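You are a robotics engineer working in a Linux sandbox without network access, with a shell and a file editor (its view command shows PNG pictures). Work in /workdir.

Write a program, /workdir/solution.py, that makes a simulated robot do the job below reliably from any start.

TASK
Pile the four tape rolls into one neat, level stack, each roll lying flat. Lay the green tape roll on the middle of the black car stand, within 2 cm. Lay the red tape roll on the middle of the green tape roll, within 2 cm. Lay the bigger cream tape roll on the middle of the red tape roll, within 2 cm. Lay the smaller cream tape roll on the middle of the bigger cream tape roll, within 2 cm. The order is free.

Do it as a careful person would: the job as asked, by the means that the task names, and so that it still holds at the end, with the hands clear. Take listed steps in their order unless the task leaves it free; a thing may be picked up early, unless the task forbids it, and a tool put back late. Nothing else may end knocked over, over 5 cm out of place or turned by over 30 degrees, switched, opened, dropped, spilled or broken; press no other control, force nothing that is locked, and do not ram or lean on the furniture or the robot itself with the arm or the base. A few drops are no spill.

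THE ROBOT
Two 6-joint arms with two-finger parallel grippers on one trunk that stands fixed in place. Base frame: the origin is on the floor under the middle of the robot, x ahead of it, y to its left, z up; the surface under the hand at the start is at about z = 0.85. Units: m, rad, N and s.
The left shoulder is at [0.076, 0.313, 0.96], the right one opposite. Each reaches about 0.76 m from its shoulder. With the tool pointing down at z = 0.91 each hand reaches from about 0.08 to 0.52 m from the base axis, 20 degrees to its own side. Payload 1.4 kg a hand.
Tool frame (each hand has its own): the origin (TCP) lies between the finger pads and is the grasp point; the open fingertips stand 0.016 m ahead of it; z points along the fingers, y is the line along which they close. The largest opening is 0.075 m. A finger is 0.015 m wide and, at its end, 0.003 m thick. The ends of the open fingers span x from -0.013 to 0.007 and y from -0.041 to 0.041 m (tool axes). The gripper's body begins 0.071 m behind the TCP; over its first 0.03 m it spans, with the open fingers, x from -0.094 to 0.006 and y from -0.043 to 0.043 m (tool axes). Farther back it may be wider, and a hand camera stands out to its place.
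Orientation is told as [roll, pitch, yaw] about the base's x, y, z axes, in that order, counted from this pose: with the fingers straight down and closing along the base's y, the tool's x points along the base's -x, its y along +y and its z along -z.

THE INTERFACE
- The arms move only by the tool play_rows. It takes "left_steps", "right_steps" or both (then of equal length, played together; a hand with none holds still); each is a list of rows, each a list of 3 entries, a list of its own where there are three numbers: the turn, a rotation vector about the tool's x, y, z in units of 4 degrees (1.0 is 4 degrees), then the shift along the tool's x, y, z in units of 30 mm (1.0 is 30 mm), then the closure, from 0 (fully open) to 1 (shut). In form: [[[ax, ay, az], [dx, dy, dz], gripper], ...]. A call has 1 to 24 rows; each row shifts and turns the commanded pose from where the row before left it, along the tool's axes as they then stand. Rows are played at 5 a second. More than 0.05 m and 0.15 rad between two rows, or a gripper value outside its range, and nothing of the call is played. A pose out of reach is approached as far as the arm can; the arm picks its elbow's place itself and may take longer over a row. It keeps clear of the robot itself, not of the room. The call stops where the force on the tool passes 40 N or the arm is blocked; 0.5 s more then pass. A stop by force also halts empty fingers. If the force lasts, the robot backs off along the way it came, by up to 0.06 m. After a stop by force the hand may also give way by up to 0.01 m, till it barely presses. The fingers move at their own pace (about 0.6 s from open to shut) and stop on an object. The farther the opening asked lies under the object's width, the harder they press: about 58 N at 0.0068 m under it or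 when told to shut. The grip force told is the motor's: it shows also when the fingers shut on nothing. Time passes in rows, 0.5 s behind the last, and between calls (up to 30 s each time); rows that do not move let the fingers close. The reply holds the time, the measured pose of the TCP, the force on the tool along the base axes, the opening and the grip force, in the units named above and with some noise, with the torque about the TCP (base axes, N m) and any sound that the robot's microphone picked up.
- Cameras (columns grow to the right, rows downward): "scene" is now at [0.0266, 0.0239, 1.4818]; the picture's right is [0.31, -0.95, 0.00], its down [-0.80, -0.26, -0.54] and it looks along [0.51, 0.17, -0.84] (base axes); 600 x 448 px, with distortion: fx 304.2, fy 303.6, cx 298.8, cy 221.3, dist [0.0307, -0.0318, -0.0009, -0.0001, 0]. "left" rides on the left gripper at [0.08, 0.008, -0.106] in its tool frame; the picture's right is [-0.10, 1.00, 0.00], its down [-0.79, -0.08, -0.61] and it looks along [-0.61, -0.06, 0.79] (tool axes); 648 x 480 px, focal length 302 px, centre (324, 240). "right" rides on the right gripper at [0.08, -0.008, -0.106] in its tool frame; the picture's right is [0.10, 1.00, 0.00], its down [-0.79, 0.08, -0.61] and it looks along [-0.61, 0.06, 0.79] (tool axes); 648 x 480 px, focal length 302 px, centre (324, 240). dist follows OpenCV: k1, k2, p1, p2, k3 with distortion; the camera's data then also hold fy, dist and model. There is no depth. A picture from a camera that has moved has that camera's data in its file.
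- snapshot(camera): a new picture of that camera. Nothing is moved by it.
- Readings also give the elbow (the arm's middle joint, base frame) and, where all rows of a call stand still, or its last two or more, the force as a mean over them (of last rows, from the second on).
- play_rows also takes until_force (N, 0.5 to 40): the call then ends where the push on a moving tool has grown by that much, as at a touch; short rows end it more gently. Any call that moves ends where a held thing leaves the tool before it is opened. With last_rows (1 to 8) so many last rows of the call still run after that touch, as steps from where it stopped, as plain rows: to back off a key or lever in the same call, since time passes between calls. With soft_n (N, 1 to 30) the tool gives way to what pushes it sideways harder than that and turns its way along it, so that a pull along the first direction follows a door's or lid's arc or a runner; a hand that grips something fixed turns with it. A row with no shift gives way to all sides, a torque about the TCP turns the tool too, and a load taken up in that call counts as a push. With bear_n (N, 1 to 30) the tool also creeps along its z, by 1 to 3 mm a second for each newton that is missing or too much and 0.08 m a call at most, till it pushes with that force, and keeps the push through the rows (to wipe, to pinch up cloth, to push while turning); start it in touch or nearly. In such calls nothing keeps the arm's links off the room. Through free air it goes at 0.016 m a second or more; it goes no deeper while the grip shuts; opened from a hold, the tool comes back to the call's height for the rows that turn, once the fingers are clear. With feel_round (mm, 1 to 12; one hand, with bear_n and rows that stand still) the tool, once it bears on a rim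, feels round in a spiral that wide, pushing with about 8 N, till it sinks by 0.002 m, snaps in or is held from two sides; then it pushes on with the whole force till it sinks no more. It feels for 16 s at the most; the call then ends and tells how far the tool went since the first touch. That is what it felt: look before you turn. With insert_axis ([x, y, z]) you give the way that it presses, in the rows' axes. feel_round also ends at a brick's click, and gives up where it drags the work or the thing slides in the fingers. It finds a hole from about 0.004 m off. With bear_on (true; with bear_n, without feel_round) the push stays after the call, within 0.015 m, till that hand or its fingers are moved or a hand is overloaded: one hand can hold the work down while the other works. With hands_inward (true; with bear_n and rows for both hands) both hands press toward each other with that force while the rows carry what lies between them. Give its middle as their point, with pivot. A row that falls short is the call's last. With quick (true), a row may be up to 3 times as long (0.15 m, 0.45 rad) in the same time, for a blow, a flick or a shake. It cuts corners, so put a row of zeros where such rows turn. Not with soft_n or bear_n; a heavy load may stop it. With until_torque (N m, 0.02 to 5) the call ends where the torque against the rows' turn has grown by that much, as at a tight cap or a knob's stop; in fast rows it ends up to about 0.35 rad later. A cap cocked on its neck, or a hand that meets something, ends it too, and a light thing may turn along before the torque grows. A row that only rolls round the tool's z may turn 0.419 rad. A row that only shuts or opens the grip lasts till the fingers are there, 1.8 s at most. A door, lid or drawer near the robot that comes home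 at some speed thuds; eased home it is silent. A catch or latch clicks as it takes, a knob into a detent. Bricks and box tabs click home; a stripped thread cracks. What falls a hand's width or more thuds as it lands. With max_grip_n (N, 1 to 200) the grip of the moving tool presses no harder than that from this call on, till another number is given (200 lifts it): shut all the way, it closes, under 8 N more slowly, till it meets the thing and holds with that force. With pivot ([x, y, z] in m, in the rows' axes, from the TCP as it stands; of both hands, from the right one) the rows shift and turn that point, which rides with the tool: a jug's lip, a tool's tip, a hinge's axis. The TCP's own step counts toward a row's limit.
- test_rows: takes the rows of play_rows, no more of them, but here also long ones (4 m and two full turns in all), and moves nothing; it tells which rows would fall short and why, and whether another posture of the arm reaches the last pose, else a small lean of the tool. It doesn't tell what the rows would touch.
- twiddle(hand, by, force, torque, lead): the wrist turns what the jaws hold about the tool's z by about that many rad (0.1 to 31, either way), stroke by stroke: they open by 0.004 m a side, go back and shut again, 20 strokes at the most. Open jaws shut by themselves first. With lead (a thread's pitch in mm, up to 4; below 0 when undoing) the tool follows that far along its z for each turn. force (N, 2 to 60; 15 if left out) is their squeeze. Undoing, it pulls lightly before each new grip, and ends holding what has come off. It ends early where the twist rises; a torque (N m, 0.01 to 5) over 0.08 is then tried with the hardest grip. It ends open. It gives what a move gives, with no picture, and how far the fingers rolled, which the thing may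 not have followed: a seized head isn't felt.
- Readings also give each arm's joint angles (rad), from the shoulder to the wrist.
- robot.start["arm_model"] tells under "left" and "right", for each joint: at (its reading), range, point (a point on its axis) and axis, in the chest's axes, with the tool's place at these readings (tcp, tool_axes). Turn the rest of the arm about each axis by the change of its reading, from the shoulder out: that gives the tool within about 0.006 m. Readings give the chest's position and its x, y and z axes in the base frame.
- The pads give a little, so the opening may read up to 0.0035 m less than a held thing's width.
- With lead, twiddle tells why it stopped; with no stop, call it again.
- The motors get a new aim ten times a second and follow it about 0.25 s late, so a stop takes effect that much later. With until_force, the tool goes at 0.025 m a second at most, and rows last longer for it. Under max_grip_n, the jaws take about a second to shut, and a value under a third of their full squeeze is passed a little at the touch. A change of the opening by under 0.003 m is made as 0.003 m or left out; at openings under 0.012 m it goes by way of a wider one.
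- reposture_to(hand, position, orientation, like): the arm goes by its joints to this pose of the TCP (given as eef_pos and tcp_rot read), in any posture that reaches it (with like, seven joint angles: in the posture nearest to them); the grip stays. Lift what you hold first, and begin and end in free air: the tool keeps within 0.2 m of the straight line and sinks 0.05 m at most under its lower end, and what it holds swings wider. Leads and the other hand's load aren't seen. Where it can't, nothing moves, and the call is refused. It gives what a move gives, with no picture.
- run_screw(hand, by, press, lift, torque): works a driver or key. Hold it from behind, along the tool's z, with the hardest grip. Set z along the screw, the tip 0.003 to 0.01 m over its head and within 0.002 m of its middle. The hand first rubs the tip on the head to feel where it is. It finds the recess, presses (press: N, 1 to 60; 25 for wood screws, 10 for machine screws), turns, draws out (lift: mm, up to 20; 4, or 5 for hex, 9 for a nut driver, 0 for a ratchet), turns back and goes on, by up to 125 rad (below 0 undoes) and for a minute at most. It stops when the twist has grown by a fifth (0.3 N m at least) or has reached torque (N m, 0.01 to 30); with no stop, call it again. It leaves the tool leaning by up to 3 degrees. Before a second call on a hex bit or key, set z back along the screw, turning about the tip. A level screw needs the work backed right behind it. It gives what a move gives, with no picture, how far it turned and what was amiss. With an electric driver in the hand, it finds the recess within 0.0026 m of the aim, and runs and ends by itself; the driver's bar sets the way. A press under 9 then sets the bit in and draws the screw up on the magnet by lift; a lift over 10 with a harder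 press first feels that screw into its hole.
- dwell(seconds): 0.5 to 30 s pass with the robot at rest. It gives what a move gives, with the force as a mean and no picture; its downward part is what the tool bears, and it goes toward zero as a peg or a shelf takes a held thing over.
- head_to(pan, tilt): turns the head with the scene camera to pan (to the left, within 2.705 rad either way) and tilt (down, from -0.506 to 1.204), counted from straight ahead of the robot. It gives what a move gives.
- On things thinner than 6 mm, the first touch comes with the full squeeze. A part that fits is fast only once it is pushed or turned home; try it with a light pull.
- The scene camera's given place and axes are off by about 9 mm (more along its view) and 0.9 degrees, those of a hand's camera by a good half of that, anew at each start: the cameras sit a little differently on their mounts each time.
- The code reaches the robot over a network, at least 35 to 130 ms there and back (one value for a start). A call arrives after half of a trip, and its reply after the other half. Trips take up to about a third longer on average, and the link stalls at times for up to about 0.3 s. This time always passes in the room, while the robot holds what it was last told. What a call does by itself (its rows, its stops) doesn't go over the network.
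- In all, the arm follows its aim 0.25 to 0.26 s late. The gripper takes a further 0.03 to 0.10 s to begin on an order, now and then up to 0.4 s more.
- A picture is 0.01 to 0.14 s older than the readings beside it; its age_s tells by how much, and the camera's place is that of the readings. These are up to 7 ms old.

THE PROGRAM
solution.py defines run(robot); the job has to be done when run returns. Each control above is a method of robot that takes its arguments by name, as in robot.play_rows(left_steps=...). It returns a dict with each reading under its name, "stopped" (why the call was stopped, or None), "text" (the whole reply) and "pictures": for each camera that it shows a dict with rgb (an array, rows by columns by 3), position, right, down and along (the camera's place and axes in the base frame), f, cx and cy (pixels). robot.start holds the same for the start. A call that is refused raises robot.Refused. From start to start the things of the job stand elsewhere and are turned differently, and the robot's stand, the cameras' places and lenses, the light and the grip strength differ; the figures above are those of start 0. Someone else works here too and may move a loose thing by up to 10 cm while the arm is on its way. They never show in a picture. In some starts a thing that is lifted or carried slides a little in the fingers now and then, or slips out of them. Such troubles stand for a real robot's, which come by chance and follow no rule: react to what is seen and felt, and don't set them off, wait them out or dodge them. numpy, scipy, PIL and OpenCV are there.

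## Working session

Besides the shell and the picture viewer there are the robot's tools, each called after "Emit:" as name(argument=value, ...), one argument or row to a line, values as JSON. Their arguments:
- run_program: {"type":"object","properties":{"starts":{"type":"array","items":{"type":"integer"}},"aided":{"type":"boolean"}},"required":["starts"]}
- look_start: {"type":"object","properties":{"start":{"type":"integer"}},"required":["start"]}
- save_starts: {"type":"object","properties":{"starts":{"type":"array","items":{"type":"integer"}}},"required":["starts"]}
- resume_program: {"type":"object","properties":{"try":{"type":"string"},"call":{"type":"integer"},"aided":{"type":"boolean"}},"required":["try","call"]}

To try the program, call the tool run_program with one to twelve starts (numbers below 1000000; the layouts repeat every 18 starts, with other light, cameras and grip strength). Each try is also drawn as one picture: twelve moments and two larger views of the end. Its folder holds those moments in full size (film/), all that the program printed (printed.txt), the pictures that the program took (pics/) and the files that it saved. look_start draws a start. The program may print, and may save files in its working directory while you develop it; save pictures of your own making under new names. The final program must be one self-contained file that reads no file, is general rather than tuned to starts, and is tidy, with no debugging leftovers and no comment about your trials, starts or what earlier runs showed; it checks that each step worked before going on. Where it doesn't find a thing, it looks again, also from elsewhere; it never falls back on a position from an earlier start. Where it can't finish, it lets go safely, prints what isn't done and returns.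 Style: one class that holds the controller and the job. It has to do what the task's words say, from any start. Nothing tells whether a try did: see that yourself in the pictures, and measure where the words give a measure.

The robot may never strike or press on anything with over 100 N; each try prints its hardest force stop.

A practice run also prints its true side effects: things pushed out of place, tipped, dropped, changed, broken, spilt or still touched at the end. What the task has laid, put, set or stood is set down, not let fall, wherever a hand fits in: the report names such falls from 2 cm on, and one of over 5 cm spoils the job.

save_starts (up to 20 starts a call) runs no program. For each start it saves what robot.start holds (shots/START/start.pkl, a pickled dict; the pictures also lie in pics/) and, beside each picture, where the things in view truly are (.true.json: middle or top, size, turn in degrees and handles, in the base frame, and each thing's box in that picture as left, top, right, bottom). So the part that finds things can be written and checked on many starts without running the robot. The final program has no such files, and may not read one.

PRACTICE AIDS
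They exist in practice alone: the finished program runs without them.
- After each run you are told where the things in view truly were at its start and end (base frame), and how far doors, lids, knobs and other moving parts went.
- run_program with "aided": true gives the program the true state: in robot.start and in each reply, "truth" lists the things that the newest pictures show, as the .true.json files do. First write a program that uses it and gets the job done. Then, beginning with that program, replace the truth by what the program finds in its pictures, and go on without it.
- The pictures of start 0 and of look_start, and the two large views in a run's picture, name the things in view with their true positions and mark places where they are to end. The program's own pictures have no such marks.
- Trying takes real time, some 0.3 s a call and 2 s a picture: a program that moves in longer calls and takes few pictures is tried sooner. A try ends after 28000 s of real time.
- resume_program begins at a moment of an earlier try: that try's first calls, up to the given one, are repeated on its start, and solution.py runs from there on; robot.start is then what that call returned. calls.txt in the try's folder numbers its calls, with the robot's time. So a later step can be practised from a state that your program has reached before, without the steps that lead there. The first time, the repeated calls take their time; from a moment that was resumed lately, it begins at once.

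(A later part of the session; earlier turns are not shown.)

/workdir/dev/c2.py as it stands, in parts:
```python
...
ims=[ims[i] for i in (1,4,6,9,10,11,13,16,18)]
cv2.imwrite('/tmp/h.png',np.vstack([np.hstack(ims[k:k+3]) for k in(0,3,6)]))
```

```bash
cd /workdir; wc -l solution.py src/*; sed -n 1,135p runs/004_start0/out.txt | cut -c1-175
```

```text
  1127 solution.py
   107 src/a_head.py
   295 src/b_motion.py
   350 src/c_vision.py
   316 src/d_job.py
  2195 total
 #1 call 6 t=8 scene [('insu', [0.419, 0.176, 0.859], 0), ('car ', [0.474, -0.004, 0.876], 0), ('insu', [0.534, 0.21, 0.859], 0), ('mask', [0.599, 0.036, 0.864], 0), ('lini', 
    scene 0 car s [0.462 0.011 0.902] 0.96/1.00 | green [0.409 0.191 0.859] 0.86/0.98 | red r [0.523 0.225 0.859] 0.74/0.97 | big c [0.586 0.052 0.864] 0.89/0.96 | small [ 0.6
  plan green roll left tilt 18 swing -0
  gap 0.075 -> 0.075 0.0
 #2 call 9 t=15 left tcp [0.4029 0.1961 0.9465] F [-4.6, 1.9, -2.3] gap 0.075
    green roll: [0.4231 0.1707 0.8556] d [ 14.2 -20.1  -3.9] sup 0.96 shown 1.00 sc 0.95 lean [-1.5  0.7  0.5] 
  plan green roll left tilt 24 swing 0
 #3 call 11 t=17 left tcp [0.4191 0.1747 0.9388] F [1.7, -0.2, 0.5] gap 0.075
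    green roll: [0.423  0.1701 0.857 ] d [-0.1 -0.6  1.4] sup 0.93 shown 1.00 sc 0.95 lean [-1.5  1.   0.5] 
  plan green roll left tilt 24 swing 0
 #4 call 15 t=21 left tcp [0.4206 0.1707 0.8933] F [0.5, -0.4, 0.7] gap 0.075
    green roll: [0.4232 0.1705 0.857 ] d [ 0.3  0.4 -0. ] sup 0.93 shown 1.00 sc 0.95 lean [-1.5  0.7  0.5] 
 #5 call 19 t=25 left tcp [0.4204 0.1715 0.8675] F [-1.2, 0.3, -0.9] gap 0.075
    green roll: [0.4236 0.1713 0.8576] d [0.4 0.8 0.7] sup 0.90 shown 1.00 sc 0.95 lean [-1.5  0.3  0.5] 
 #6 call 23 t=28 left tcp [0.4214 0.1731 0.8703] F [-2.4, 0.4, 0.7] gap 0.075
    green roll: [0.4239 0.1718 0.8571] d [ 0.3  0.4 -0.5] sup 0.91 shown 1.00 sc 0.95 lean [-1.5  0.3  0.5] 
  gap 0.0 -> 0.0608 58.1
 #7 call 26 t=31 left tcp [0.4182 0.1733 0.9017] F [-0.1, 0.2, -2.6] gap 0.0608
    held [0.4196 0.1694 0.8884] in tool [ 2.7 -3.2 13.2] n [-0.408  0.006 -0.913] tilt 0.4 sup 0.87
  place (None, np.float64(-0.6395696006257088))
 #8 call 28 t=35 left tcp [0.4646 0.0041 1.0004] F [2.0, -1.2, 1.9] gap 0.0608
    held [ 0.465  -0.0003  0.9872] in tool [ 2.7 -3.3 13.2] n [-0.407  0.007 -0.914] tilt nan sup 0.91
    car stand: [ 0.475 -0.011  0.901] d [-0.7 -1.7 -0.9] sup 0.79 shown 0.69 sc 0.89 lean [-1.2  0.7  0.4] 
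 #9 call 33 t=40 left tcp [ 0.4748 -0.0067  0.9425] F [-7.3, 5.3, -4.2] gap 0.0608
    held [ 0.4747 -0.0107  0.9295] in tool [ 3.1 -3.2 12.9] n [-0.411  0.006 -0.912] tilt nan sup 0.91
    car stand: [ 0.4761 -0.0106  0.9002] d [ 1.1  0.5 -0.8] sup 0.94 shown 0.67 sc 0.89 lean [-1.4  0.9  0.4] 
 #10 call 37 t=44 left tcp [ 0.4765 -0.007   0.925 ] F [5.4, -4.4, 2.8] gap 0.0608
    held [ 0.4767 -0.0111  0.9118] in tool [ 2.9 -3.3 13.1] n [-0.411  0.005 -0.912] tilt nan sup 0.97
    car stand: [ 0.477  -0.0103  0.9005] d [0.8 0.3 0.3] sup 0.96 shown 0.69 sc 0.89 lean [-1.6  1.3  0.5] 
 #11 call 39 t=45 left tcp [ 0.4775 -0.0063  0.9246] F [4.7, -5.1, 2.4] gap 0.0608
    held [ 0.4779 -0.0106  0.9113] in tool [ 2.8 -3.3 13.2] n [-0.411  0.004 -0.913] tilt nan sup 0.95
    car stand: [ 0.4776 -0.0093  0.9003] d [ 0.6  1.  -0.2] sup 0.96 shown 0.70 sc 0.89 lean [-1.7  1.5  0.6] 
 #12 call 41 t=46 left tcp [ 0.4775 -0.0064  0.9247] F [5.2, -3.3, 2.5] gap 0.0608
    held [ 0.478  -0.0108  0.9114] in tool [ 2.7 -3.3 13.4] n [-0.411  0.002 -0.913] tilt nan sup 0.95
    car stand: [ 0.4776 -0.0094  0.9004] d [ 0.  -0.1  0.1] sup 0.94 shown 0.70 sc 0.89 lean [-1.7  1.4  0.6] 
  gap 0.075 -> 0.0748 0.1
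 #13 call 44 t=50 left tcp [ 0.4758 -0.0079  0.9719] F [-5.1, 4.6, -2.6] gap 0.0748
    green roll: [ 0.4739 -0.0065  0.912 ] d [-3.4  4.   0.9] sup 0.99 shown 1.00 sc 1.00 lean [-1.7  0.7  0.6] mount [ 4.2  3.3 -3.1]
    car stand: [ 0.4741 -0.0064  0.9012] d [-3.4  2.9  0.7] sup 0.98 shown 0.66 sc 0.89 lean [-1.4  0.4  0.4] 
The green roll lies on the car stand, 0 mm off its middle.
 #14 call 47 t=56 scene [('insu', [0.473, -0.005, 0.911], 0), ('car ', [0.474, -0.004, 0.876], 0), ('insu', [0.534, 0.21, 0.859], 0), ('mask', [0.599, 0.036, 0.864], 0), ('lin
    scene 1 car s [ 0.476 -0.01   0.902] 0.94/1.00 | green [ 0.475 -0.012  0.911] 0.96/0.96 | red r [0.537 0.204 0.859] 0.74/0.98 | big c [0.6   0.031 0.864] 0.90/0.96 | small
  plan red roll left tilt 24 swing 0
  gap 0.075 -> 0.0748 0.0
 #15 call 50 t=63 left tcp [0.5341 0.2062 0.9484] F [-6.5, 0.6, -2.6] gap 0.0748
    red roll: [0.5348 0.2087 0.858 ] d [-2.4  4.6 -1.5] sup 0.94 shown 1.00 sc 0.92 lean [-1.3  0.8  0.4] mount [ 4.2  3.3 -3.1]
  plan red roll left tilt 24 swing 0
 #16 call 54 t=67 left tcp [0.5315 0.209  0.8951] F [-0.8, -0.6, 1.4] gap 0.0748
    red roll: [0.5357 0.2113 0.858 ] d [0.9 2.6 0. ] sup 0.93 shown 1.00 sc 0.92 lean [-1.3  0.5  0.4] 
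 #17 call 56 t=68 left tcp [0.5319 0.2123 0.8945] F [-1.1, -0.6, 1.0] gap 0.0748
    red roll: [0.5356 0.2113 0.858 ] d [-0.1 -0.   0. ] sup 0.94 shown 1.00 sc 0.92 lean [-1.3  0.5  0.4] 
 #18 call 60 t=72 left tcp [0.532  0.2123 0.8675] F [0.1, -0.4, 0.5] gap 0.0748
    red roll: [0.5352 0.21   0.8586] d [-0.4 -1.3  0.5] sup 0.97 shown 1.00 sc 0.92 lean [-1.5  0.2  0.5] 
 #19 call 64 t=75 left tcp [0.533  0.211  0.8718] F [-2.5, 0.4, -0.1] gap 0.0748
    red roll: [0.5353 0.2096 0.8585] d [ 0.1 -0.4 -0.1] sup 0.96 shown 1.00 sc 0.92 lean [-1.4  0.3  0.4] 
  gap 0.0 -> 0.0598 57.5
 #20 call 67 t=78 left tcp [0.531  0.2121 0.8989] F [0.6, 0.3, -3.0] gap 0.0598
    held [0.5332 0.2117 0.8855] in tool [ 3.  -0.  13.2] n [-0.412  0.003 -0.91 ] tilt 2.4 sup 0.87
  place (None, np.float64(-0.6444739708548451))
 #21 call 69 t=82 left tcp [0.4531 0.0064 1.0214] F [-4.3, 3.0, -2.2] gap 0.0598
    held [0.4557 0.0045 1.008 ] in tool [ 2.7 -0.  13.5] n [-0.407 -0.001 -0.912] tilt 2.5 sup 0.90
    green roll: [ 0.4736 -0.006   0.9115] d [-1.5  5.9  0.1] sup 0.98 shown 0.96 sc 1.00 lean [-1.5  1.   0.5] mount [ 4.3  3.2 -3.2]
 #22 call 74 t=88 left tcp [ 0.4723 -0.0049  0.9719] F [-2.1, 1.6, -1.9] gap 0.0598
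    held [ 0.4746 -0.0066  0.9584] in tool [ 2.8  0.  13.5] n [-0.412 -0.005 -0.909] tilt 3.2 sup 0.90
    green roll: [ 0.4757 -0.0047  0.9123] d [2.2 1.2 0.7] sup 0.97 shown 0.61 sc 1.00 lean [-1.6  0.9  0.5] 
 #23 call 78 t=91 left tcp [ 0.4749 -0.0033  0.9555] F [-2.6, 1.1, -2.3] gap 0.0598
    held [ 0.4775 -0.0052  0.9418] in tool [ 2.6  0.  13.9] n [-0.412 -0.007 -0.909] tilt 3.6 sup 0.87
    green roll: [ 0.4757 -0.0053  0.912 ] d [-0.1 -0.6 -0.3] sup 0.87 shown 0.34 sc 1.00 lean [-1.5  0.7  0.5] 
 #24 call 80 t=92 left tcp [ 0.4744 -0.0033  0.9514] F [11.3, -7.4, 4.2] gap 0.0598
    held [ 0.4772 -0.0055  0.9375] in tool [ 2.3  0.  14.2] n [-0.412 -0.009 -0.908] tilt 4.1 sup 0.87
    green roll: [ 0.4755 -0.0055  0.9124] d [-0.2 -0.2  0.4] sup 0.94 shown 0.30 sc 1.00 lean [-1.5  0.5  0.5] 
 #25 call 84 t=95 left tcp [ 0.4734 -0.0034  0.9554] F [3.3, -2.6, 1.5] gap 0.0598
    held [ 0.4768 -0.0061  0.9411] in tool [ 1.8 -0.  14.9] n [-0.408 -0.014 -0.91 ] tilt 4.2 sup 0.84
    green roll: [ 0.4757 -0.0055  0.9118] d [ 0.2 -0.  -0.6] sup 0.85 shown 0.31 sc 1.00 lean [-1.5  0.4  0.5] 
 #26 call 86 t=97 left tcp [ 0.4746 -0.0032  0.9447] F [3.1, -2.5, 0.9] gap 0.0598
    held [ 0.4786 -0.0065  0.93  ] in tool [ 1.3 -0.1 15.6] n [-0.404 -0.016 -0.911] tilt 4.3 sup 0.87
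    green roll: [ 0.4757 -0.0048  0.9126] d [0.  0.7 0.8] sup 0.97 shown 0.19 sc 1.00 lean [-1.6  0.3  0.5] 
  gap 0.075 -> 0.0748 0.1
 #27 call 89 t=100 left tcp [ 0.4736 -0.0031  0.9914] F [-9.8, 7.7, -4.5] gap 0.0748
    red roll: [ 0.4762 -0.0053  0.9308] d [-1.8  1.3  0.9] sup 0.99 shown 1.00 sc 0.99 lean [-1.7  0.3  0.6] mount [ 4.2  3.2 -3.1]
    green roll: [ 0.476  -0.0056  0.9113] d [ 0.2 -0.9 -1.3] sup 0.96 shown 0.14 sc 1.00 lean [-1.7  0.4  0.6] 
The red roll lies on the green roll, 0 mm off its middle.
 #28 call 92 t=106 scene [('insu', [0.473, -0.005, 0.911], 0), ('car ', [0.474, -0.004, 0.876], 0), ('insu', [0.474, -0.005, 0.93], 0), ('mask', [0.599, 0.036, 0.864], 0), ('l
    scene 2 car s [ 0.476 -0.009  0.902] 0.92/0.88 | green [ 0.475 -0.011  0.911] 0.00/0.00 | red r [ 0.475 -0.011  0.93 ] 0.79/0.98 | big c [0.599 0.031 0.864] 0.88/0.96 | sm
  plan big cream roll left tilt 37 swing -12
  gap 0.068 -> 0.0678 0.0
 #29 call 95 t=114 left tcp [0.5895 0.0392 0.952 ] F [-1.3, 0.3, -0.2] gap 0.0678
    big cream roll: [0.6015 0.0344 0.8637] d [ 2.   2.9 -0.3] sup 0.98 shown 1.00 sc 0.96 lean [-2.   1.1  0.8] mount [ 4.2  3.2 -3.1]
  plan big cream roll left tilt 37 swing 0
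 #30 call 99 t=118 left tcp [0.5975 0.0364 0.9056] F [-6.7, 3.0, -3.8] gap 0.0678
    big cream roll: [0.6024 0.0343 0.8641] d [ 1.  -0.1  0.5] sup 0.95 shown 1.00 sc 0.96 lean [-1.8  0.6  0.7] 
 #31 call 103 t=123 left tcp [0.598  0.0363 0.871 ] F [-6.3, 3.2, -0.4] gap 0.0678
    big cream roll: [0.6023 0.0345 0.8643] d [-0.2  0.2  0.1] sup 0.92 shown 1.00 sc 0.96 lean [-1.8  0.6  0.7] 
  gap 0.0 -> 0.0368 58.7
 #32 call 106 t=126 left tcp [0.5969 0.0373 0.9027] F [-2.8, 1.3, -1.9] gap 0.0368
    held [0.6079 0.0311 0.8942] in tool [-5.1 -0.7 14.3] n [-0.581  0.008 -0.815] tilt nan sup 0.68
  place (None, np.float64(-0.6433744924801412))
 #33 call 108 t=131 left tcp [ 0.4677 -0.004   1.0305] F [7.5, -4.2, 3.3] gap 0.0368
    held [ 0.4806 -0.0142  1.0205] in tool [-7.9 -0.7 17.5] n [-0.573  0.008 -0.821] tilt nan sup 0.75
    red roll: [ 0.4757 -0.0065  0.9317] d [0.7 4.7 1.2] sup 0.98 shown 1.00 sc 0.98 lean [-1.7  0.6  0.6] mount [ 4.3  3.3 -3.3]
 #34 call 113 t=136 left tcp [0.4632 0.0039 0.9859] F [-4.6, 3.8, -4.0] gap 0.0368
    held [ 0.4758 -0.0061  0.9758] in tool [-7.7 -0.6 17.3] n [-0.576  0.003 -0.819] tilt nan sup 0.75
    red roll: [ 0.4774 -0.0051  0.9313] d [ 1.6  1.4 -0.4] sup 0.91 shown 0.84 sc 0.98 lean [-1.6  0.3  0.6] 
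 #35 call 117 t=139 left tcp [0.4648 0.0059 0.9686] F [-0.6, 0.0, -2.2] gap 0.0368
    held [ 0.4781 -0.0046  0.9582] in tool [-8.2 -0.6 18. ] n [-0.576 -0.    -0.82 ] tilt nan sup 0.75
    red roll: [ 0.4775 -0.0063  0.9308] d [ 0.1 -1.2 -0.5] sup 0.84 shown 0.46 sc 0.98 lean [-1.6  0.1  0.5] 
 #36 call 121 t=142 left tcp [0.4642 0.0045 0.9689] F [2.2, -2.1, 0.6] gap 0.0368
    held [ 0.4781 -0.0067  0.9584] in tool [-8.8 -0.7 18.7] n [-0.576 -0.007 -0.82 ] tilt nan sup 0.77
    red roll: [ 0.4772 -0.0064  0.9308] d [-0.3 -0.1 -0. ] sup 0.85 shown 0.53 sc 0.98 lean [-1.6 -0.1  0.5] 
 #37 call 123 t=144 left tcp [0.4638 0.0051 0.9645] F [-0.4, -0.7, -0.7] gap 0.0368
    held [ 0.4788 -0.007   0.9537] in tool [-9.8 -0.8 19.8] n [-0.575 -0.011 -0.82 ] tilt nan sup 0.78
    red roll: [ 0.4776 -0.006   0.9309] d [0.3 0.4 0.1] sup 0.97 shown 0.35 sc 0.98 lean [-1.7 -0.3  0.6] 
  gap 0.068 -> 0.068 0.1
 #38 call 126 t=147 left tcp [0.4634 0.0042 1.0189] F [-9.9, 6.5, -4.9] gap 0.068
    big cream roll: [0.4661 0.002  0.9534] d [-11.9   8.8   0.1] sup 0.98 shown 1.00 sc 1.13 lean [-1.8  0.3  0.7] mount [ 4.3  3.3 -3.3]
    red roll: [ 0.4773 -0.0072  0.93  ] d [-0.3 -1.2 -0.9] sup 0.92 shown 0.30 sc 0.98 lean [-1.7  0.1  0.6] 
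Looking again: the big cream roll lies 15 mm off its place.
 #39 call 129 t=153 scene [('insu', [0.473, -0.005, 0.911], 0), ('car ', [0.474, -0.004, 0.876], 0), ('insu', [0.474, -0.005, 0.93], 0), ('mask', [0.463, 0.004, 0.954], 0), ('
    scene 0 car s [ 0.476 -0.007  0.902] 0.88/0.87 | big c [0.494 0.    0.916] 1.02/0.97 | small [ 0.62  -0.098  0.856] 0.56/0.75
 #40 call 132 t=156 scene [('insu', [0.473, -0.005, 0.911], 0), ('car ', [0.474, -0.004, 0.876], 0), ('insu', [0.474, -0.005, 0.93], 0), ('mask', [0.463, 0.004, 0.954], 0), ('
    scene 0 car s [ 0.471 -0.01   0.902] 0.85/0.68 | big c [ 0.488 -0.004  0.916] 1.00/0.99 | small [ 0.614 -0.099  0.856] 0.62/0.87
 #41 call 135 t=160 scene [('insu', [0.473, -0.005, 0.911], 0), ('car ', [0.474, -0.004, 0.876], 0), ('insu', [0.474, -0.005, 0.93], 0), ('mask', [0.463, 0.004, 0.954], 0), ('
    scene 0 car s [ 0.482 -0.006  0.902] 0.91/0.85 | red r [ 0.495 -0.008  0.912] 0.48/0.56 | big c [0.5   0.003 0.916] 0.96/0.92 | small [ 0.627 -0.097  0.856] 0.63/0.83
 #42 call 137 t=164 left tcp [0.4198 0.3417 1.0705] F [-3.7, 0.7, -2.9] gap 0.068
 #43 call 139 t=166 left tcp [0.441  0.1223 1.0714] F [-4.7, 2.9, -3.5] gap 0.068
 #44 call 141 t=168 left tcp [0.2843 0.1159 1.0705] F [2.4, -0.3, 1.9] gap 0.068
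 #45 call 144 t=174 right tcp [ 0.419  -0.3411  1.0723] F [0.5, -0.5, -0.1] gap 0.075
 #46 call 146 t=177 right tcp [ 0.439  -0.1217  1.0715] F [-4.6, -2.0, -3.4] gap 0.075
 #47 call 148 t=179 right tcp [ 0.2817 -0.1179  1.0704] F [4.9, 1.0, 3.7] gap 0.075
Looking again: the green roll is not to be seen.
 #48 call 152 t=185 scene [('insu', [0.473, -0.005, 0.911], 0), ('car ', [0.474, -0.004, 0.876], 0), ('insu', [0.474, -0.005, 0.93], 0), ('mask', [0.463, 0.004, 0.954], 0), ('
    scene 0 car s [ 0.476 -0.007  0.902] 0.86/0.87 | big c [ 0.493 -0.     0.916] 1.01/0.95 | small [ 0.62  -0.098  0.856] 0.52/0.83
 #49 call 155 t=189 scene [('insu', [0.473, -0.005, 0.911], 0), ('car ', [0.474, -0.004, 0.876], 0), ('insu', [0.474, -0.005, 0.93], 0), ('mask', [0.463, 0.004, 0.954], 0), ('
    scene 0 car s [ 0.47  -0.011  0.902] 0.85/0.70 | big c [ 0.488 -0.004  0.916] 1.02/0.96 | small [ 0.614 -0.1    0.856] 0.66/0.93
 #50 call 158 t=192 scene [('insu', [0.473, -0.005, 0.911], 0), ('car ', [0.474, -0.004, 0.876], 0), ('insu', [0.474, -0.005, 0.93], 0), ('mask', [0.463, 0.004, 0.954], 0), ('
```

```bash
cd /workdir; cat > dev/mont.py <<'E'
import sys,cv2,numpy as np
d=sys.argv[1];ims=[]
for a in sys.argv[2:]:
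    im=cv2.imread(f'runs/{d}/v{int(a):03d}.jpg')
    if im.shape[1]==600: c=im[90:330,140:460]
    else: c=im[100:340,164:484]
    c=cv2.resize(c,None,fx=1.6,fy=1.6,interpolation=cv2.INTER_CUBIC);cv2.putText(c,a,(5,25),0,.8,(0,255,255),2);ims.append(c)
while len(ims)%3 and len(ims)>3: ims.append(ims[0]*0)
cv2.imwrite('/tmp/h.png',np.vstack([np.hstack(ims[i:i+3]) for i in range(0,len(ims),3)]))
E
python3 dev/mont.py 004_start0 7 20 26 31 32 37
```

```text
(no output)
```

View /tmp/h.png

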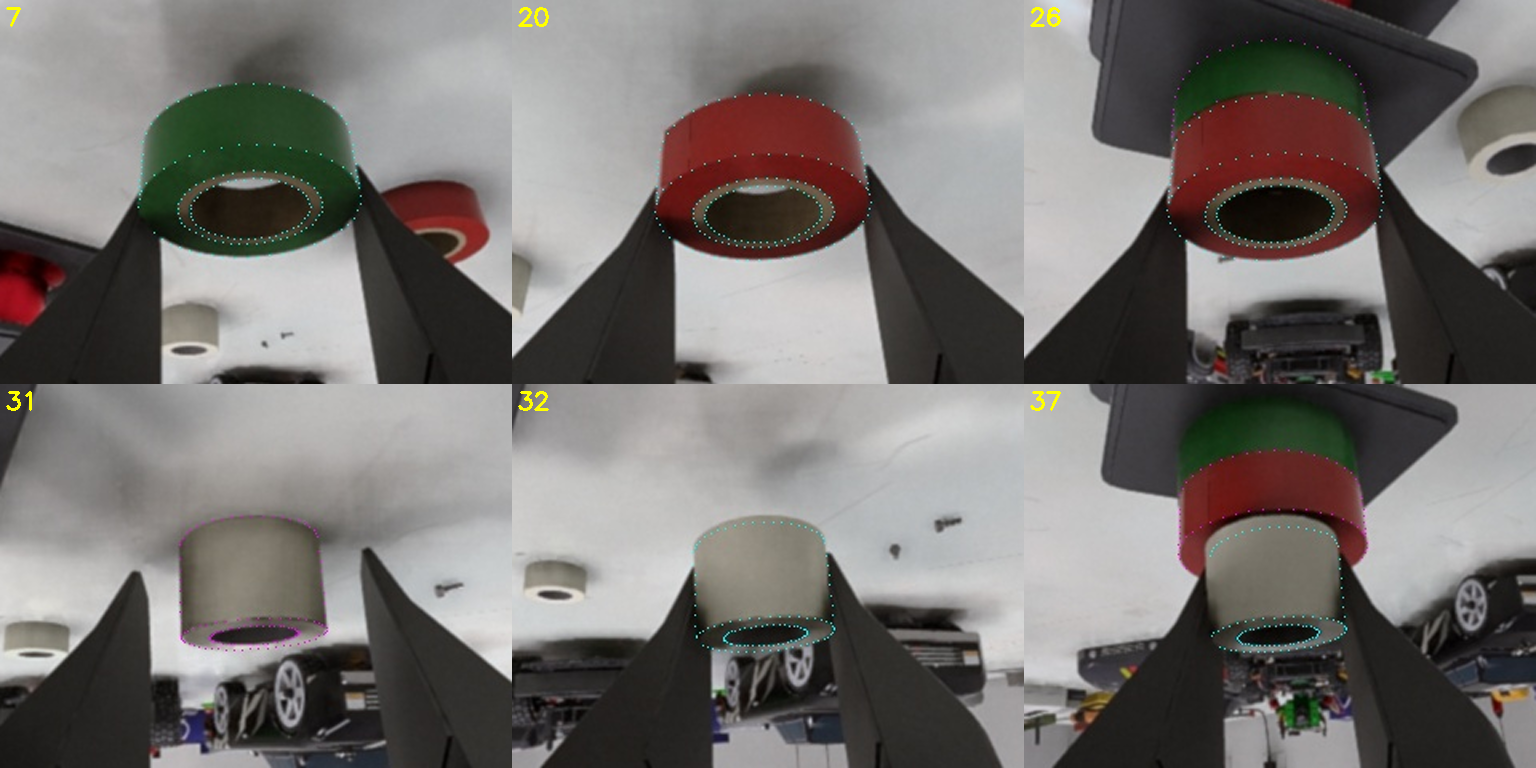

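```bash
cd /workdir; ls; cat build.sh; cat src/a_head.py src/b_motion.py
```

```text
__pycache__
build.sh
dev
pics
runs
shots
solution.py
src
start0
tools_list.py
cd /workdir; cat src/a_head.py src/b_motion.py src/c_vision.py src/d_job.py > dev/core.py
if [ "$1" = final ]; then cp dev/core.py solution.py; else cat dev/core.py dev/debug.py > solution.py; fi
python3 -m py_compile solution.py
"""Stack four tape rolls on the car stand: green, red, big cream, small cream.

The scene camera finds the things roughly. Every grasp and every setting down is then
steered with the hand's own camera, by fitting the things' shapes to the picture's edges.
"""
import itertools

import cv2
import numpy as np
from scipy.spatial.transform import Rotation

# The things (m). A roll's core is the dark disc or the card tube seen on its face.
BENCH_Z = 0.85
STAND = "car stand"
STAND_HEIGHT = 0.052
# Plates of the stand: half length, half width, corner radius, lower and upper height.
STAND_PLATES = ((0.054, 0.038, 0.008, 0.045, 0.052), (0.0615, 0.0475, 0.010, 0.0, 0.006))
ROLLS = {
    "green roll": dict(radius=0.031, height=0.019, core=0.0205, hole=0.017, tint="green"),
    "red roll": dict(radius=0.031, height=0.019, core=0.0205, hole=0.017, tint="red"),
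    "big cream roll": dict(radius=0.021, height=0.028, core=0.0127, hole=None, tint="cream"),
    "small cream roll": dict(radius=0.014, height=0.013, core=0.0078, hole=None, tint="cream"),
}
ORDER = list(ROLLS)
WORK_AREA = ((0.24, 0.82), (-0.50, 0.50))

# The hand (tool frame, m).
SIDES = {"left": 1.0, "right": -1.0}
TOOL_DOWN = np.diag([-1.0, 1.0, -1.0])
MAX_GAP = 0.075
FINGER_TIP = np.array([0.0065, 0.0016, 0.0155])
PAD_POINT = np.array([0.0, 0.0, 0.008])
# Corners of one finger, with y counted outward from its pad.
FINGER_HULL = np.array([[0.006, 0.0, 0.016], [0.006, 0.003, 0.016], [-0.006, 0.0, 0.016],
                        [0.006, 0.019, -0.040], [0.006, 0.025, -0.058], [0.006, 0.0, -0.058],
                        [-0.080, 0.0, -0.060]])
RAIL_EDGE = np.array([[0.006, -0.065, -0.056], [0.006, 0.065, -0.056]])
# Balls (x, y, z, radius) that cover the hand behind its fingers: camera, stalk, rails, motor.
HAND_BALLS = np.array([[0.087, 0.0, -0.115, 0.019], [0.055, 0.0, -0.128, 0.012],
                       [0.020, 0.0, -0.133, 0.012], [-0.008, 0.0, -0.078, 0.020],
                       [-0.008, 0.048, -0.068, 0.020], [-0.008, -0.048, -0.068, 0.020],
                       [-0.065, 0.040, -0.078, 0.028], [-0.065, -0.040, -0.078, 0.028],
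                       [-0.044, 0.0, -0.110, 0.040], [-0.044, 0.0, -0.166, 0.045]])
ROW_TURN, ROW_SHIFT, MAX_ROWS = np.radians(4.0), 0.03, 24

# The arm (m): its upright axis, its links, and the wrist's place in the tool frame.
ARM_AXIS = np.array([0.06, 0.30, 0.96])
SHOULDER_OUT, UPPER_ARM, FOREARM, FOREARM_BEND, WRIST_LINK = 0.02, 0.264, 0.2522, 0.2402, 0.074
WRIST_POINT = np.array([-0.044, 0.0, -0.1663])
WRIST_PITCH_LIMIT, WRIST_ROLL_LIMIT, ELBOW_LIMIT = 1.536, 2.059, 3.054

# Choices.
TILTS = np.radians([12, 18, 24, 29, 33, 37, 40, 43, 46, 48, 50])
SWINGS = np.radians([0, -12, 12, -25, 25, -40, 40, -55, 55])
PARK = np.array([0.27, 0.42, 1.02])
HEAD_VIEWS = ((0.0, 0.92), (0.3, 0.8), (-0.3, 1.0))
HOVER = 0.075
MAX_ROUNDS = 22

UP = np.array([0.0, 0.0, 1.0])


def turn(vector):
    return Rotation.from_rotvec(vector).as_matrix()


def turn_vector(matrix):
    return Rotation.from_matrix(matrix).as_rotvec()


def turn_between(a, b):
    """The shortest turn that takes the unit vector a to b."""
    axis = np.cross(a, b)
    size = np.linalg.norm(axis)
    return turn(axis / max(size, 1e-9) * np.arctan2(size, a @ b))


def unit(vector):
    return vector / np.maximum(np.linalg.norm(vector, axis=-1, keepdims=True), 1e-9)


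def ramp(value, low, high):
    return np.clip((value - low) / (high - low), 0.0, 1.0)


def grid(*axes):
    return np.stack(np.meshgrid(*axes, indexing="ij"), -1).reshape(-1, len(axes))


def around(reach, step):
    """Offsets from -reach to reach, with zero among them."""
    count = int(round(reach / step))
    return np.arange(-count, count + 1) * step


def tool_axes(heading, tilt):
    """The tool leaning outward by tilt toward a heading, its fingers closing level."""
    heading, tilt = np.broadcast_arrays(heading, tilt)
    angles = np.c_[-tilt.ravel(), heading.ravel()]
    return Rotation.from_euler("yz", angles).as_matrix().reshape(heading.shape + (3, 3)) @ TOOL_DOWN


def apart(a, b):
    """Level distance between two points."""
    return float(np.linalg.norm((a - b)[:2]))


class TapeStacker:
    """Controller and job. A step that fails raises RuntimeError; the job then looks anew.

    A thing is a dict: name, at (a roll's middle, the middle of the stand's top) and pose.
    """

    def __init__(self, robot):
        self.robot = robot
        self.state = robot.start
        self.hands = {side: self.new_hand(side) for side in SIDES}
        self.things = {}
        self.stacked = 0
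        self.held = None
        self.scene_shifts = []
        self.tries = dict.fromkeys(ORDER, 0)

    def new_hand(self, side):
        position, axes = self.read_pose(side)
        picture = self.state["pictures"][side]
        camera = np.array([picture["right"], picture["down"], picture["along"]], float).T
        return dict(aim=(position, axes), closure=0.0, lean=np.eye(3), mount_shifts=[],
                    camera_axes=axes.T @ camera, camera_place=axes.T @ (picture["position"] - position))

    # ------------------------------------------------------------------ moving

    def read_pose(self, side):
        axes = Rotation.from_euler("xyz", self.state[side + "_tcp_rot"]).as_matrix() @ TOOL_DOWN
        return np.array(self.state[side + "_eef_pos"], float), axes

    def pose(self, side):
        """The tool's pose, with its axes corrected by what its camera has shown."""
        position, axes = self.read_pose(side)
        return position, axes @ self.hands[side]["lean"]

    def gap(self, side):
        return self.state[side + "_finger_gap"]

    def play(self, side, aims):
        """Send the arm through a list of aims, one row each."""
        hand, rows = self.hands[side], []
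        for (position, axes), (following, following_axes) in zip([hand["aim"]] + aims, aims):
            rows.append([(turn_vector(axes.T @ following_axes) / ROW_TURN).tolist(),
                         (axes.T @ (following - position) / ROW_SHIFT).tolist(), hand["closure"]])
        for first in range(0, len(rows), MAX_ROWS):
            part = slice(first, first + MAX_ROWS)
            self.state = self.robot.play_rows(**{side + "_steps": rows[part]})
            cut_short = self.state["stopped"] or "out of reach" in self.state["text"]
            hand["aim"] = self.read_pose(side) if cut_short else aims[part][-1]
            self.check_hold()
            if self.state["stopped"]:
                raise RuntimeError(f"the {side} arm stopped: {self.state['stopped']}")
            if cut_short:
                return

    def check_hold(self):
        if self.held and self.gap(self.held["side"]) < 0.4 * ROLLS[self.held["name"]]["height"]:
            name, self.held = self.held["name"], None
            self.things.pop(name, None)
            raise RuntimeError(f"the {name} slipped out of the fingers")

    def move(self, side, *poses, step=0.04, offset=0.0):
        """Straight legs through true poses, each eased in and out. Offset is added to the aims."""
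        hand, aims = self.hands[side], []
        position, axes = hand["aim"]
        for goal, goal_axes in poses:
            goal, goal_axes = self.within_reach(side, goal + offset, goal_axes @ hand["lean"].T, 0.001)
            twist = turn_vector(axes.T @ goal_axes)
            count = int(1.5 * max(np.linalg.norm(goal - position) / step, np.linalg.norm(twist) / 0.13)) + 1
            for t in np.arange(1, count + 1) / count:
                share = t * t * (3 - 2 * t)
                aims.append((position + share * (goal - position), axes @ turn(share * twist)))
            position, axes = goal, goal_axes
        self.play(side, aims + aims[-1:])

    def nudge(self, side, position, axes, tolerance=0.0012, rounds=3):
        """A short, exact move: the aim keeps the lead that the joints' friction needs."""
        for _ in range(rounds):
            lead = np.clip(self.hands[side]["aim"][0] - self.read_pose(side)[0], -0.012, 0.012)
            self.move(side, (position, axes), step=0.012, offset=lead)
            if np.linalg.norm(self.read_pose(side)[0] - position) < tolerance:
                return

    def set_gap(self, side, gap):
        hand = self.hands[side]
        hand["closure"] = float(np.clip(1 - gap / MAX_GAP, 0.0, 1.0))
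        self.play(side, [hand["aim"]] * 4)

    def travel(self, side, goal):
        """Go to a pose, by a raised way where the straight one passes too near to something."""
        start, ways = self.pose(side), []
        things = [thing for name, thing in self.things.items()
                  if not (self.held and name == self.held["name"])]
        for rise in (None, 0.0, 0.03, 0.06, 0.09, 0.12):
            way = [start, goal]
            if rise is not None:
                level = max(start[0][2], goal[0][2]) + rise
                way[1:1] = [self.within_reach(side, np.r_[p[:2], level], axes, 0.01) for p, axes in way]
            shares = np.linspace(0, 1, 20)[:, None]
            positions = np.vstack([a[0] + shares * (b[0] - a[0]) for a, b in zip(way, way[1:])])
            axes = np.vstack([a[1] @ turn(shares * turn_vector(a[1].T @ b[1])) for a, b in zip(way, way[1:])])
            room = self.clearance(side, positions, axes, things, self.gap(side), self.held)
            ways.append((room.min(), way))
            if room.min() >= min(0.035, room[0] - 0.002, room[-1] - 0.002):
                ways = ways[-1:]
                break
        self.move(side, *max(ways, key=lambda entry: entry[0])[1][1:], step=0.03 if self.held else 0.045)

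    def withdraw(self, side, height):
        """Up and clear of whatever is under the fingers."""
        position, axes = self.pose(side)
        self.move(side, self.hover(side, position, axes, min(height, 0.025)),
                  self.hover(side, position, axes, height), step=0.02)

    def park(self, side):
        """Take a hand out of the scene camera's way."""
        goal = PARK * [1, SIDES[side], 1]
        position = self.pose(side)[0]
        if np.linalg.norm(position - goal) < 0.03:
            return
        low = self.top_near(position) + 0.06 - position[2]
        if low > 0.005:
            self.withdraw(side, low)
        self.travel(side, (goal, tool_axes(self.bearing(side, goal), np.radians(15))))

    def top_near(self, position):
        """The height of what stands around a place."""
        return max([BENCH_Z + 0.02] + [self.top_of(thing) for name, thing in self.things.items()
                                       if apart(thing["at"], position) < 0.1
                                       and not (self.held and name == self.held["name"])])

    @staticmethod
    def top_of(thing):
        return thing["at"][2] + (0.0 if thing["name"] == STAND else ROLLS[thing["name"]]["height"] / 2)

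    # ------------------------------------------------------------------ reach and room

    @staticmethod
    def bearing(side, position):
        offset = position - ARM_AXIS * [1, SIDES[side], 1]
        return np.arctan2(offset[..., 1], offset[..., 0])

    def posture(self, side, position, axes):
        """Spare reach (m), spare joint travel (rad), and the shoulder, elbow and wrist."""
        base = ARM_AXIS * [1, SIDES[side], 1]
        centre = position + axes @ WRIST_POINT
        outward = unit((centre - base) * [1, 1, 0])
        normal, pointing = np.cross(UP, outward), axes[..., 2]
        link = unit(pointing - normal * (pointing * normal).sum(-1, keepdims=True))
        shoulder, wrist = base + SHOULDER_OUT * outward, centre - WRIST_LINK * link
        out, up = ((wrist - shoulder) * outward).sum(-1), (wrist - shoulder)[..., 2]
        span = np.hypot(out, up)
        bend = np.arccos(np.clip((span ** 2 - UPPER_ARM ** 2 - FOREARM ** 2) / (2 * UPPER_ARM * FOREARM), -1, 1))
        lift = np.arctan2(out, up) - np.arctan2(FOREARM * np.sin(bend), UPPER_ARM + FOREARM * np.cos(bend))
        elbow = shoulder + UPPER_ARM * (outward * np.sin(lift)[..., None] + UP * np.cos(lift)[..., None])
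        pitch = np.pi - np.arctan2((link * outward).sum(-1), -link[..., 2]) - lift - bend - FOREARM_BEND
        roll = np.arccos(np.clip((axes[..., 0] * np.cross(normal, link)).sum(-1), -1, 1))
        travel = np.min([WRIST_PITCH_LIMIT - np.abs(pitch), WRIST_ROLL_LIMIT - roll,
                         ELBOW_LIMIT - bend - FOREARM_BEND], axis=0)
        return UPPER_ARM + FOREARM - span, travel, (shoulder, elbow, wrist)

    def within_reach(self, side, position, axes, margin):
        """The pose, drawn toward the shoulder and leant outward as far as the arm needs it."""
        for _ in range(60):
            reach, travel, _ = self.posture(side, position, axes)
            bearing = self.bearing(side, position)
            if reach < margin:
                inward = -np.array([np.cos(bearing), np.sin(bearing), 0.0])
                position = position + inward * (margin - reach + 2e-4)
            elif travel < 5 * margin:
                axes = turn(0.015 * np.array([np.sin(bearing), -np.cos(bearing), 0.0])) @ axes
            else:
                break
        return position, axes

    def hover(self, side, position, axes, height):
        return self.within_reach(side, position + height * UP, axes, min(0.003 + 0.1 * height, 0.01))

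    def clearance(self, side, position, axes, things, gap=None, held=None):
        """Least distance of hand and arm from the things; with a gap, of the fingers too."""
        balls = [HAND_BALLS]
        if gap is not None:
            balls += [[[0.0, sign * (gap / 2 + 0.002), 0.009, 0.008],
                       [-0.008, sign * (gap / 2 + 0.006), -0.022, 0.015]] for sign in (-1, 1)]
        if held:
            roll, angles = ROLLS[held["name"]], np.arange(8) * np.pi / 4
            rim = np.c_[np.cos(angles), np.sin(angles), 0 * angles] @ held["pose"].T
            size = roll["height"] / 2
            balls.append(np.c_[held["at"] + rim * (roll["radius"] - 0.7 * size), np.full(8, size)])
        balls = np.vstack(balls)
        shoulder, elbow, wrist = self.posture(side, position, axes)[2]
        links = [a + t * (b - a) for a, b in ((shoulder, elbow), (elbow, wrist)) for t in (0.4, 0.6, 0.8, 1)]
        centres = np.concatenate([position[..., None, :] + balls[:, :3] @ np.swapaxes(axes, -1, -2),
                                  np.stack(links, -2)], -2)
        radii = np.r_[balls[:, 3], np.full(len(links), 0.038)]
        room = centres[..., 0, 2] - radii[0] - BENCH_Z + 0.004
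        for thing in things:
            offset = centres[..., :2] - thing["at"][:2]
            if thing["name"] == STAND:
                beyond = np.abs(offset @ thing["pose"][:2, :2]) - STAND_PLATES[1][:2]
                level = np.linalg.norm(np.maximum(beyond, 0.0), axis=-1)
            else:
                level = np.maximum(np.linalg.norm(offset, axis=-1) - ROLLS[thing["name"]]["radius"], 0.0)
            above = np.maximum(centres[..., 2] - self.top_of(thing), 0.0)
            room = np.minimum(room, (np.hypot(level, above) - radii).min(-1))
        return room

    # ------------------------------------------------------------------ planning

    @staticmethod
    def opening(name):
        return min(MAX_GAP, 2 * ROLLS[name]["radius"] + 0.026)

    @staticmethod
    def grip_point(name, middle, axes):
        """Where the TCP is when the pads hold a roll, with their tips above its lower face."""
        height = ROLLS[name]["height"]
        position = middle - axes @ PAD_POINT
        position[..., 2] = middle[..., 2] - height / 2 + 0.001 + 0.19 * height - (axes @ FINGER_TIP)[..., 2]
        return position

    def pose_costs(self, side, name, middles, tilts=TILTS):
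        """For each middle and tilt: the cost of handling the roll there, and the best heading."""
        middles = middles[:, None, None]
        headings = self.bearing(side, middles) + SWINGS + 0 * tilts[:, None]
        axes = tool_axes(headings, tilts[:, None])
        position = self.grip_point(name, middles, axes)
        reach, travel, _ = self.posture(side, position, axes)
        others = [thing for other, thing in self.things.items() if other != name]
        beside = [thing for thing in others if self.top_of(thing) > middles[..., 2].min()]
        drawn_back = position + 0.025 * (UP - unit(axes[..., 2] * [1, 1, 0]))
        room = np.min([self.clearance(side, position, axes, others),
                       self.clearance(side, drawn_back, axes, others),
                       self.clearance(side, position, axes, beside, self.opening(name)) + 0.005], axis=0)
        cost = (np.abs(SWINGS) + 3 * ramp(-reach, -0.025, 0.0) ** 2 + 2 * ramp(-travel, -0.15, 0.0)
                + 4 * ramp(-room, -0.035, 0.0) ** 2
                + 1500 * (np.maximum(0.002 - reach, 0) + np.maximum(0.008 - room, 0) + np.maximum(-0.1 * travel, 0)))
        best = cost.argmin(-1)[..., None]
        return np.take_along_axis(cost, best, -1)[..., 0], np.take_along_axis(headings, best, -1)[..., 0]

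    def seat(self, name, support):
        """The middle of a roll that lies centred on a support."""
        return np.r_[support["at"][:2], self.top_of(support) + ROLLS[name]["height"] / 2]

    def free_spots(self, name):
        """Bare places on the bench where a roll can be put down to be taken anew."""
        spots = self.bare_spots + UP * ROLLS[name]["height"] / 2
        for other, thing in self.things.items():
            if other != name:
                size = 0.08 if other == STAND else ROLLS[other]["radius"]
                far = np.linalg.norm((spots - thing["at"])[:, :2], axis=1)
                spots = spots[far > size + ROLLS[name]["radius"] + 0.03]
        return spots

    def onward_costs(self, name, spots):
        """The cost of taking a roll from each spot straight to the stack."""
        goal = self.seat(name, self.support_of(name))[None]
        return np.min([self.pose_costs(side, name, spots)[0] + self.pose_costs(side, name, goal)[0]
                       + self.tilt_costs(TILTS) for side in SIDES], axis=(0, 2))

    @staticmethod
    def tilt_costs(tilts):
        return 2.0 * (tilts / TILTS[-1]) ** 3

    def plan_pick(self, name, sides):
        """The hand and its axes for a grasp, with an eye to where the roll has to go."""
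        middle = self.things[name]["at"][None]
        goal = self.seat(name, self.support_of(name))[None]
        spots = self.free_spots(name)
        onward = self.onward_costs(name, spots)[:, None] + 4.0 if len(spots) else None
        plans = []
        for side in sides:
            cost, headings = self.pose_costs(side, name, middle)
            after = self.pose_costs(side, name, goal)[0][0]
            if len(spots):
                after = np.minimum(after, (self.pose_costs(side, name, spots)[0] + onward).min(0))
            total = cost[0] + after + self.tilt_costs(TILTS)
            best = total.argmin()
            plans.append((total[best], side, tool_axes(headings[0, best], TILTS[best])))
        return min(plans, key=lambda plan: plan[0])[1:]

    def plan_place(self, side, name):
        """Where the held roll goes (None for the stack, or a spot) and the tool's heading there."""
        tilt = np.array([np.arctan2(-self.held["pose"][0, 2], -self.held["pose"][2, 2])])
        cost, headings = self.pose_costs(side, name, self.seat(name, self.support_of(name))[None], tilt)
        spots = self.free_spots(name)
        if cost[0, 0] > 6.0 and len(spots):
            spot_costs, spot_headings = self.pose_costs(side, name, spots, tilt)
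            total = spot_costs[:, 0] + self.onward_costs(name, spots) + 4.0
            if total.min() < cost[0, 0]:
                return spots[total.argmin()], spot_headings[total.argmin(), 0]
        return None, headings[0, 0]

    def support_of(self, name):
        return self.things[([STAND] + ORDER)[ORDER.index(name)]]
```

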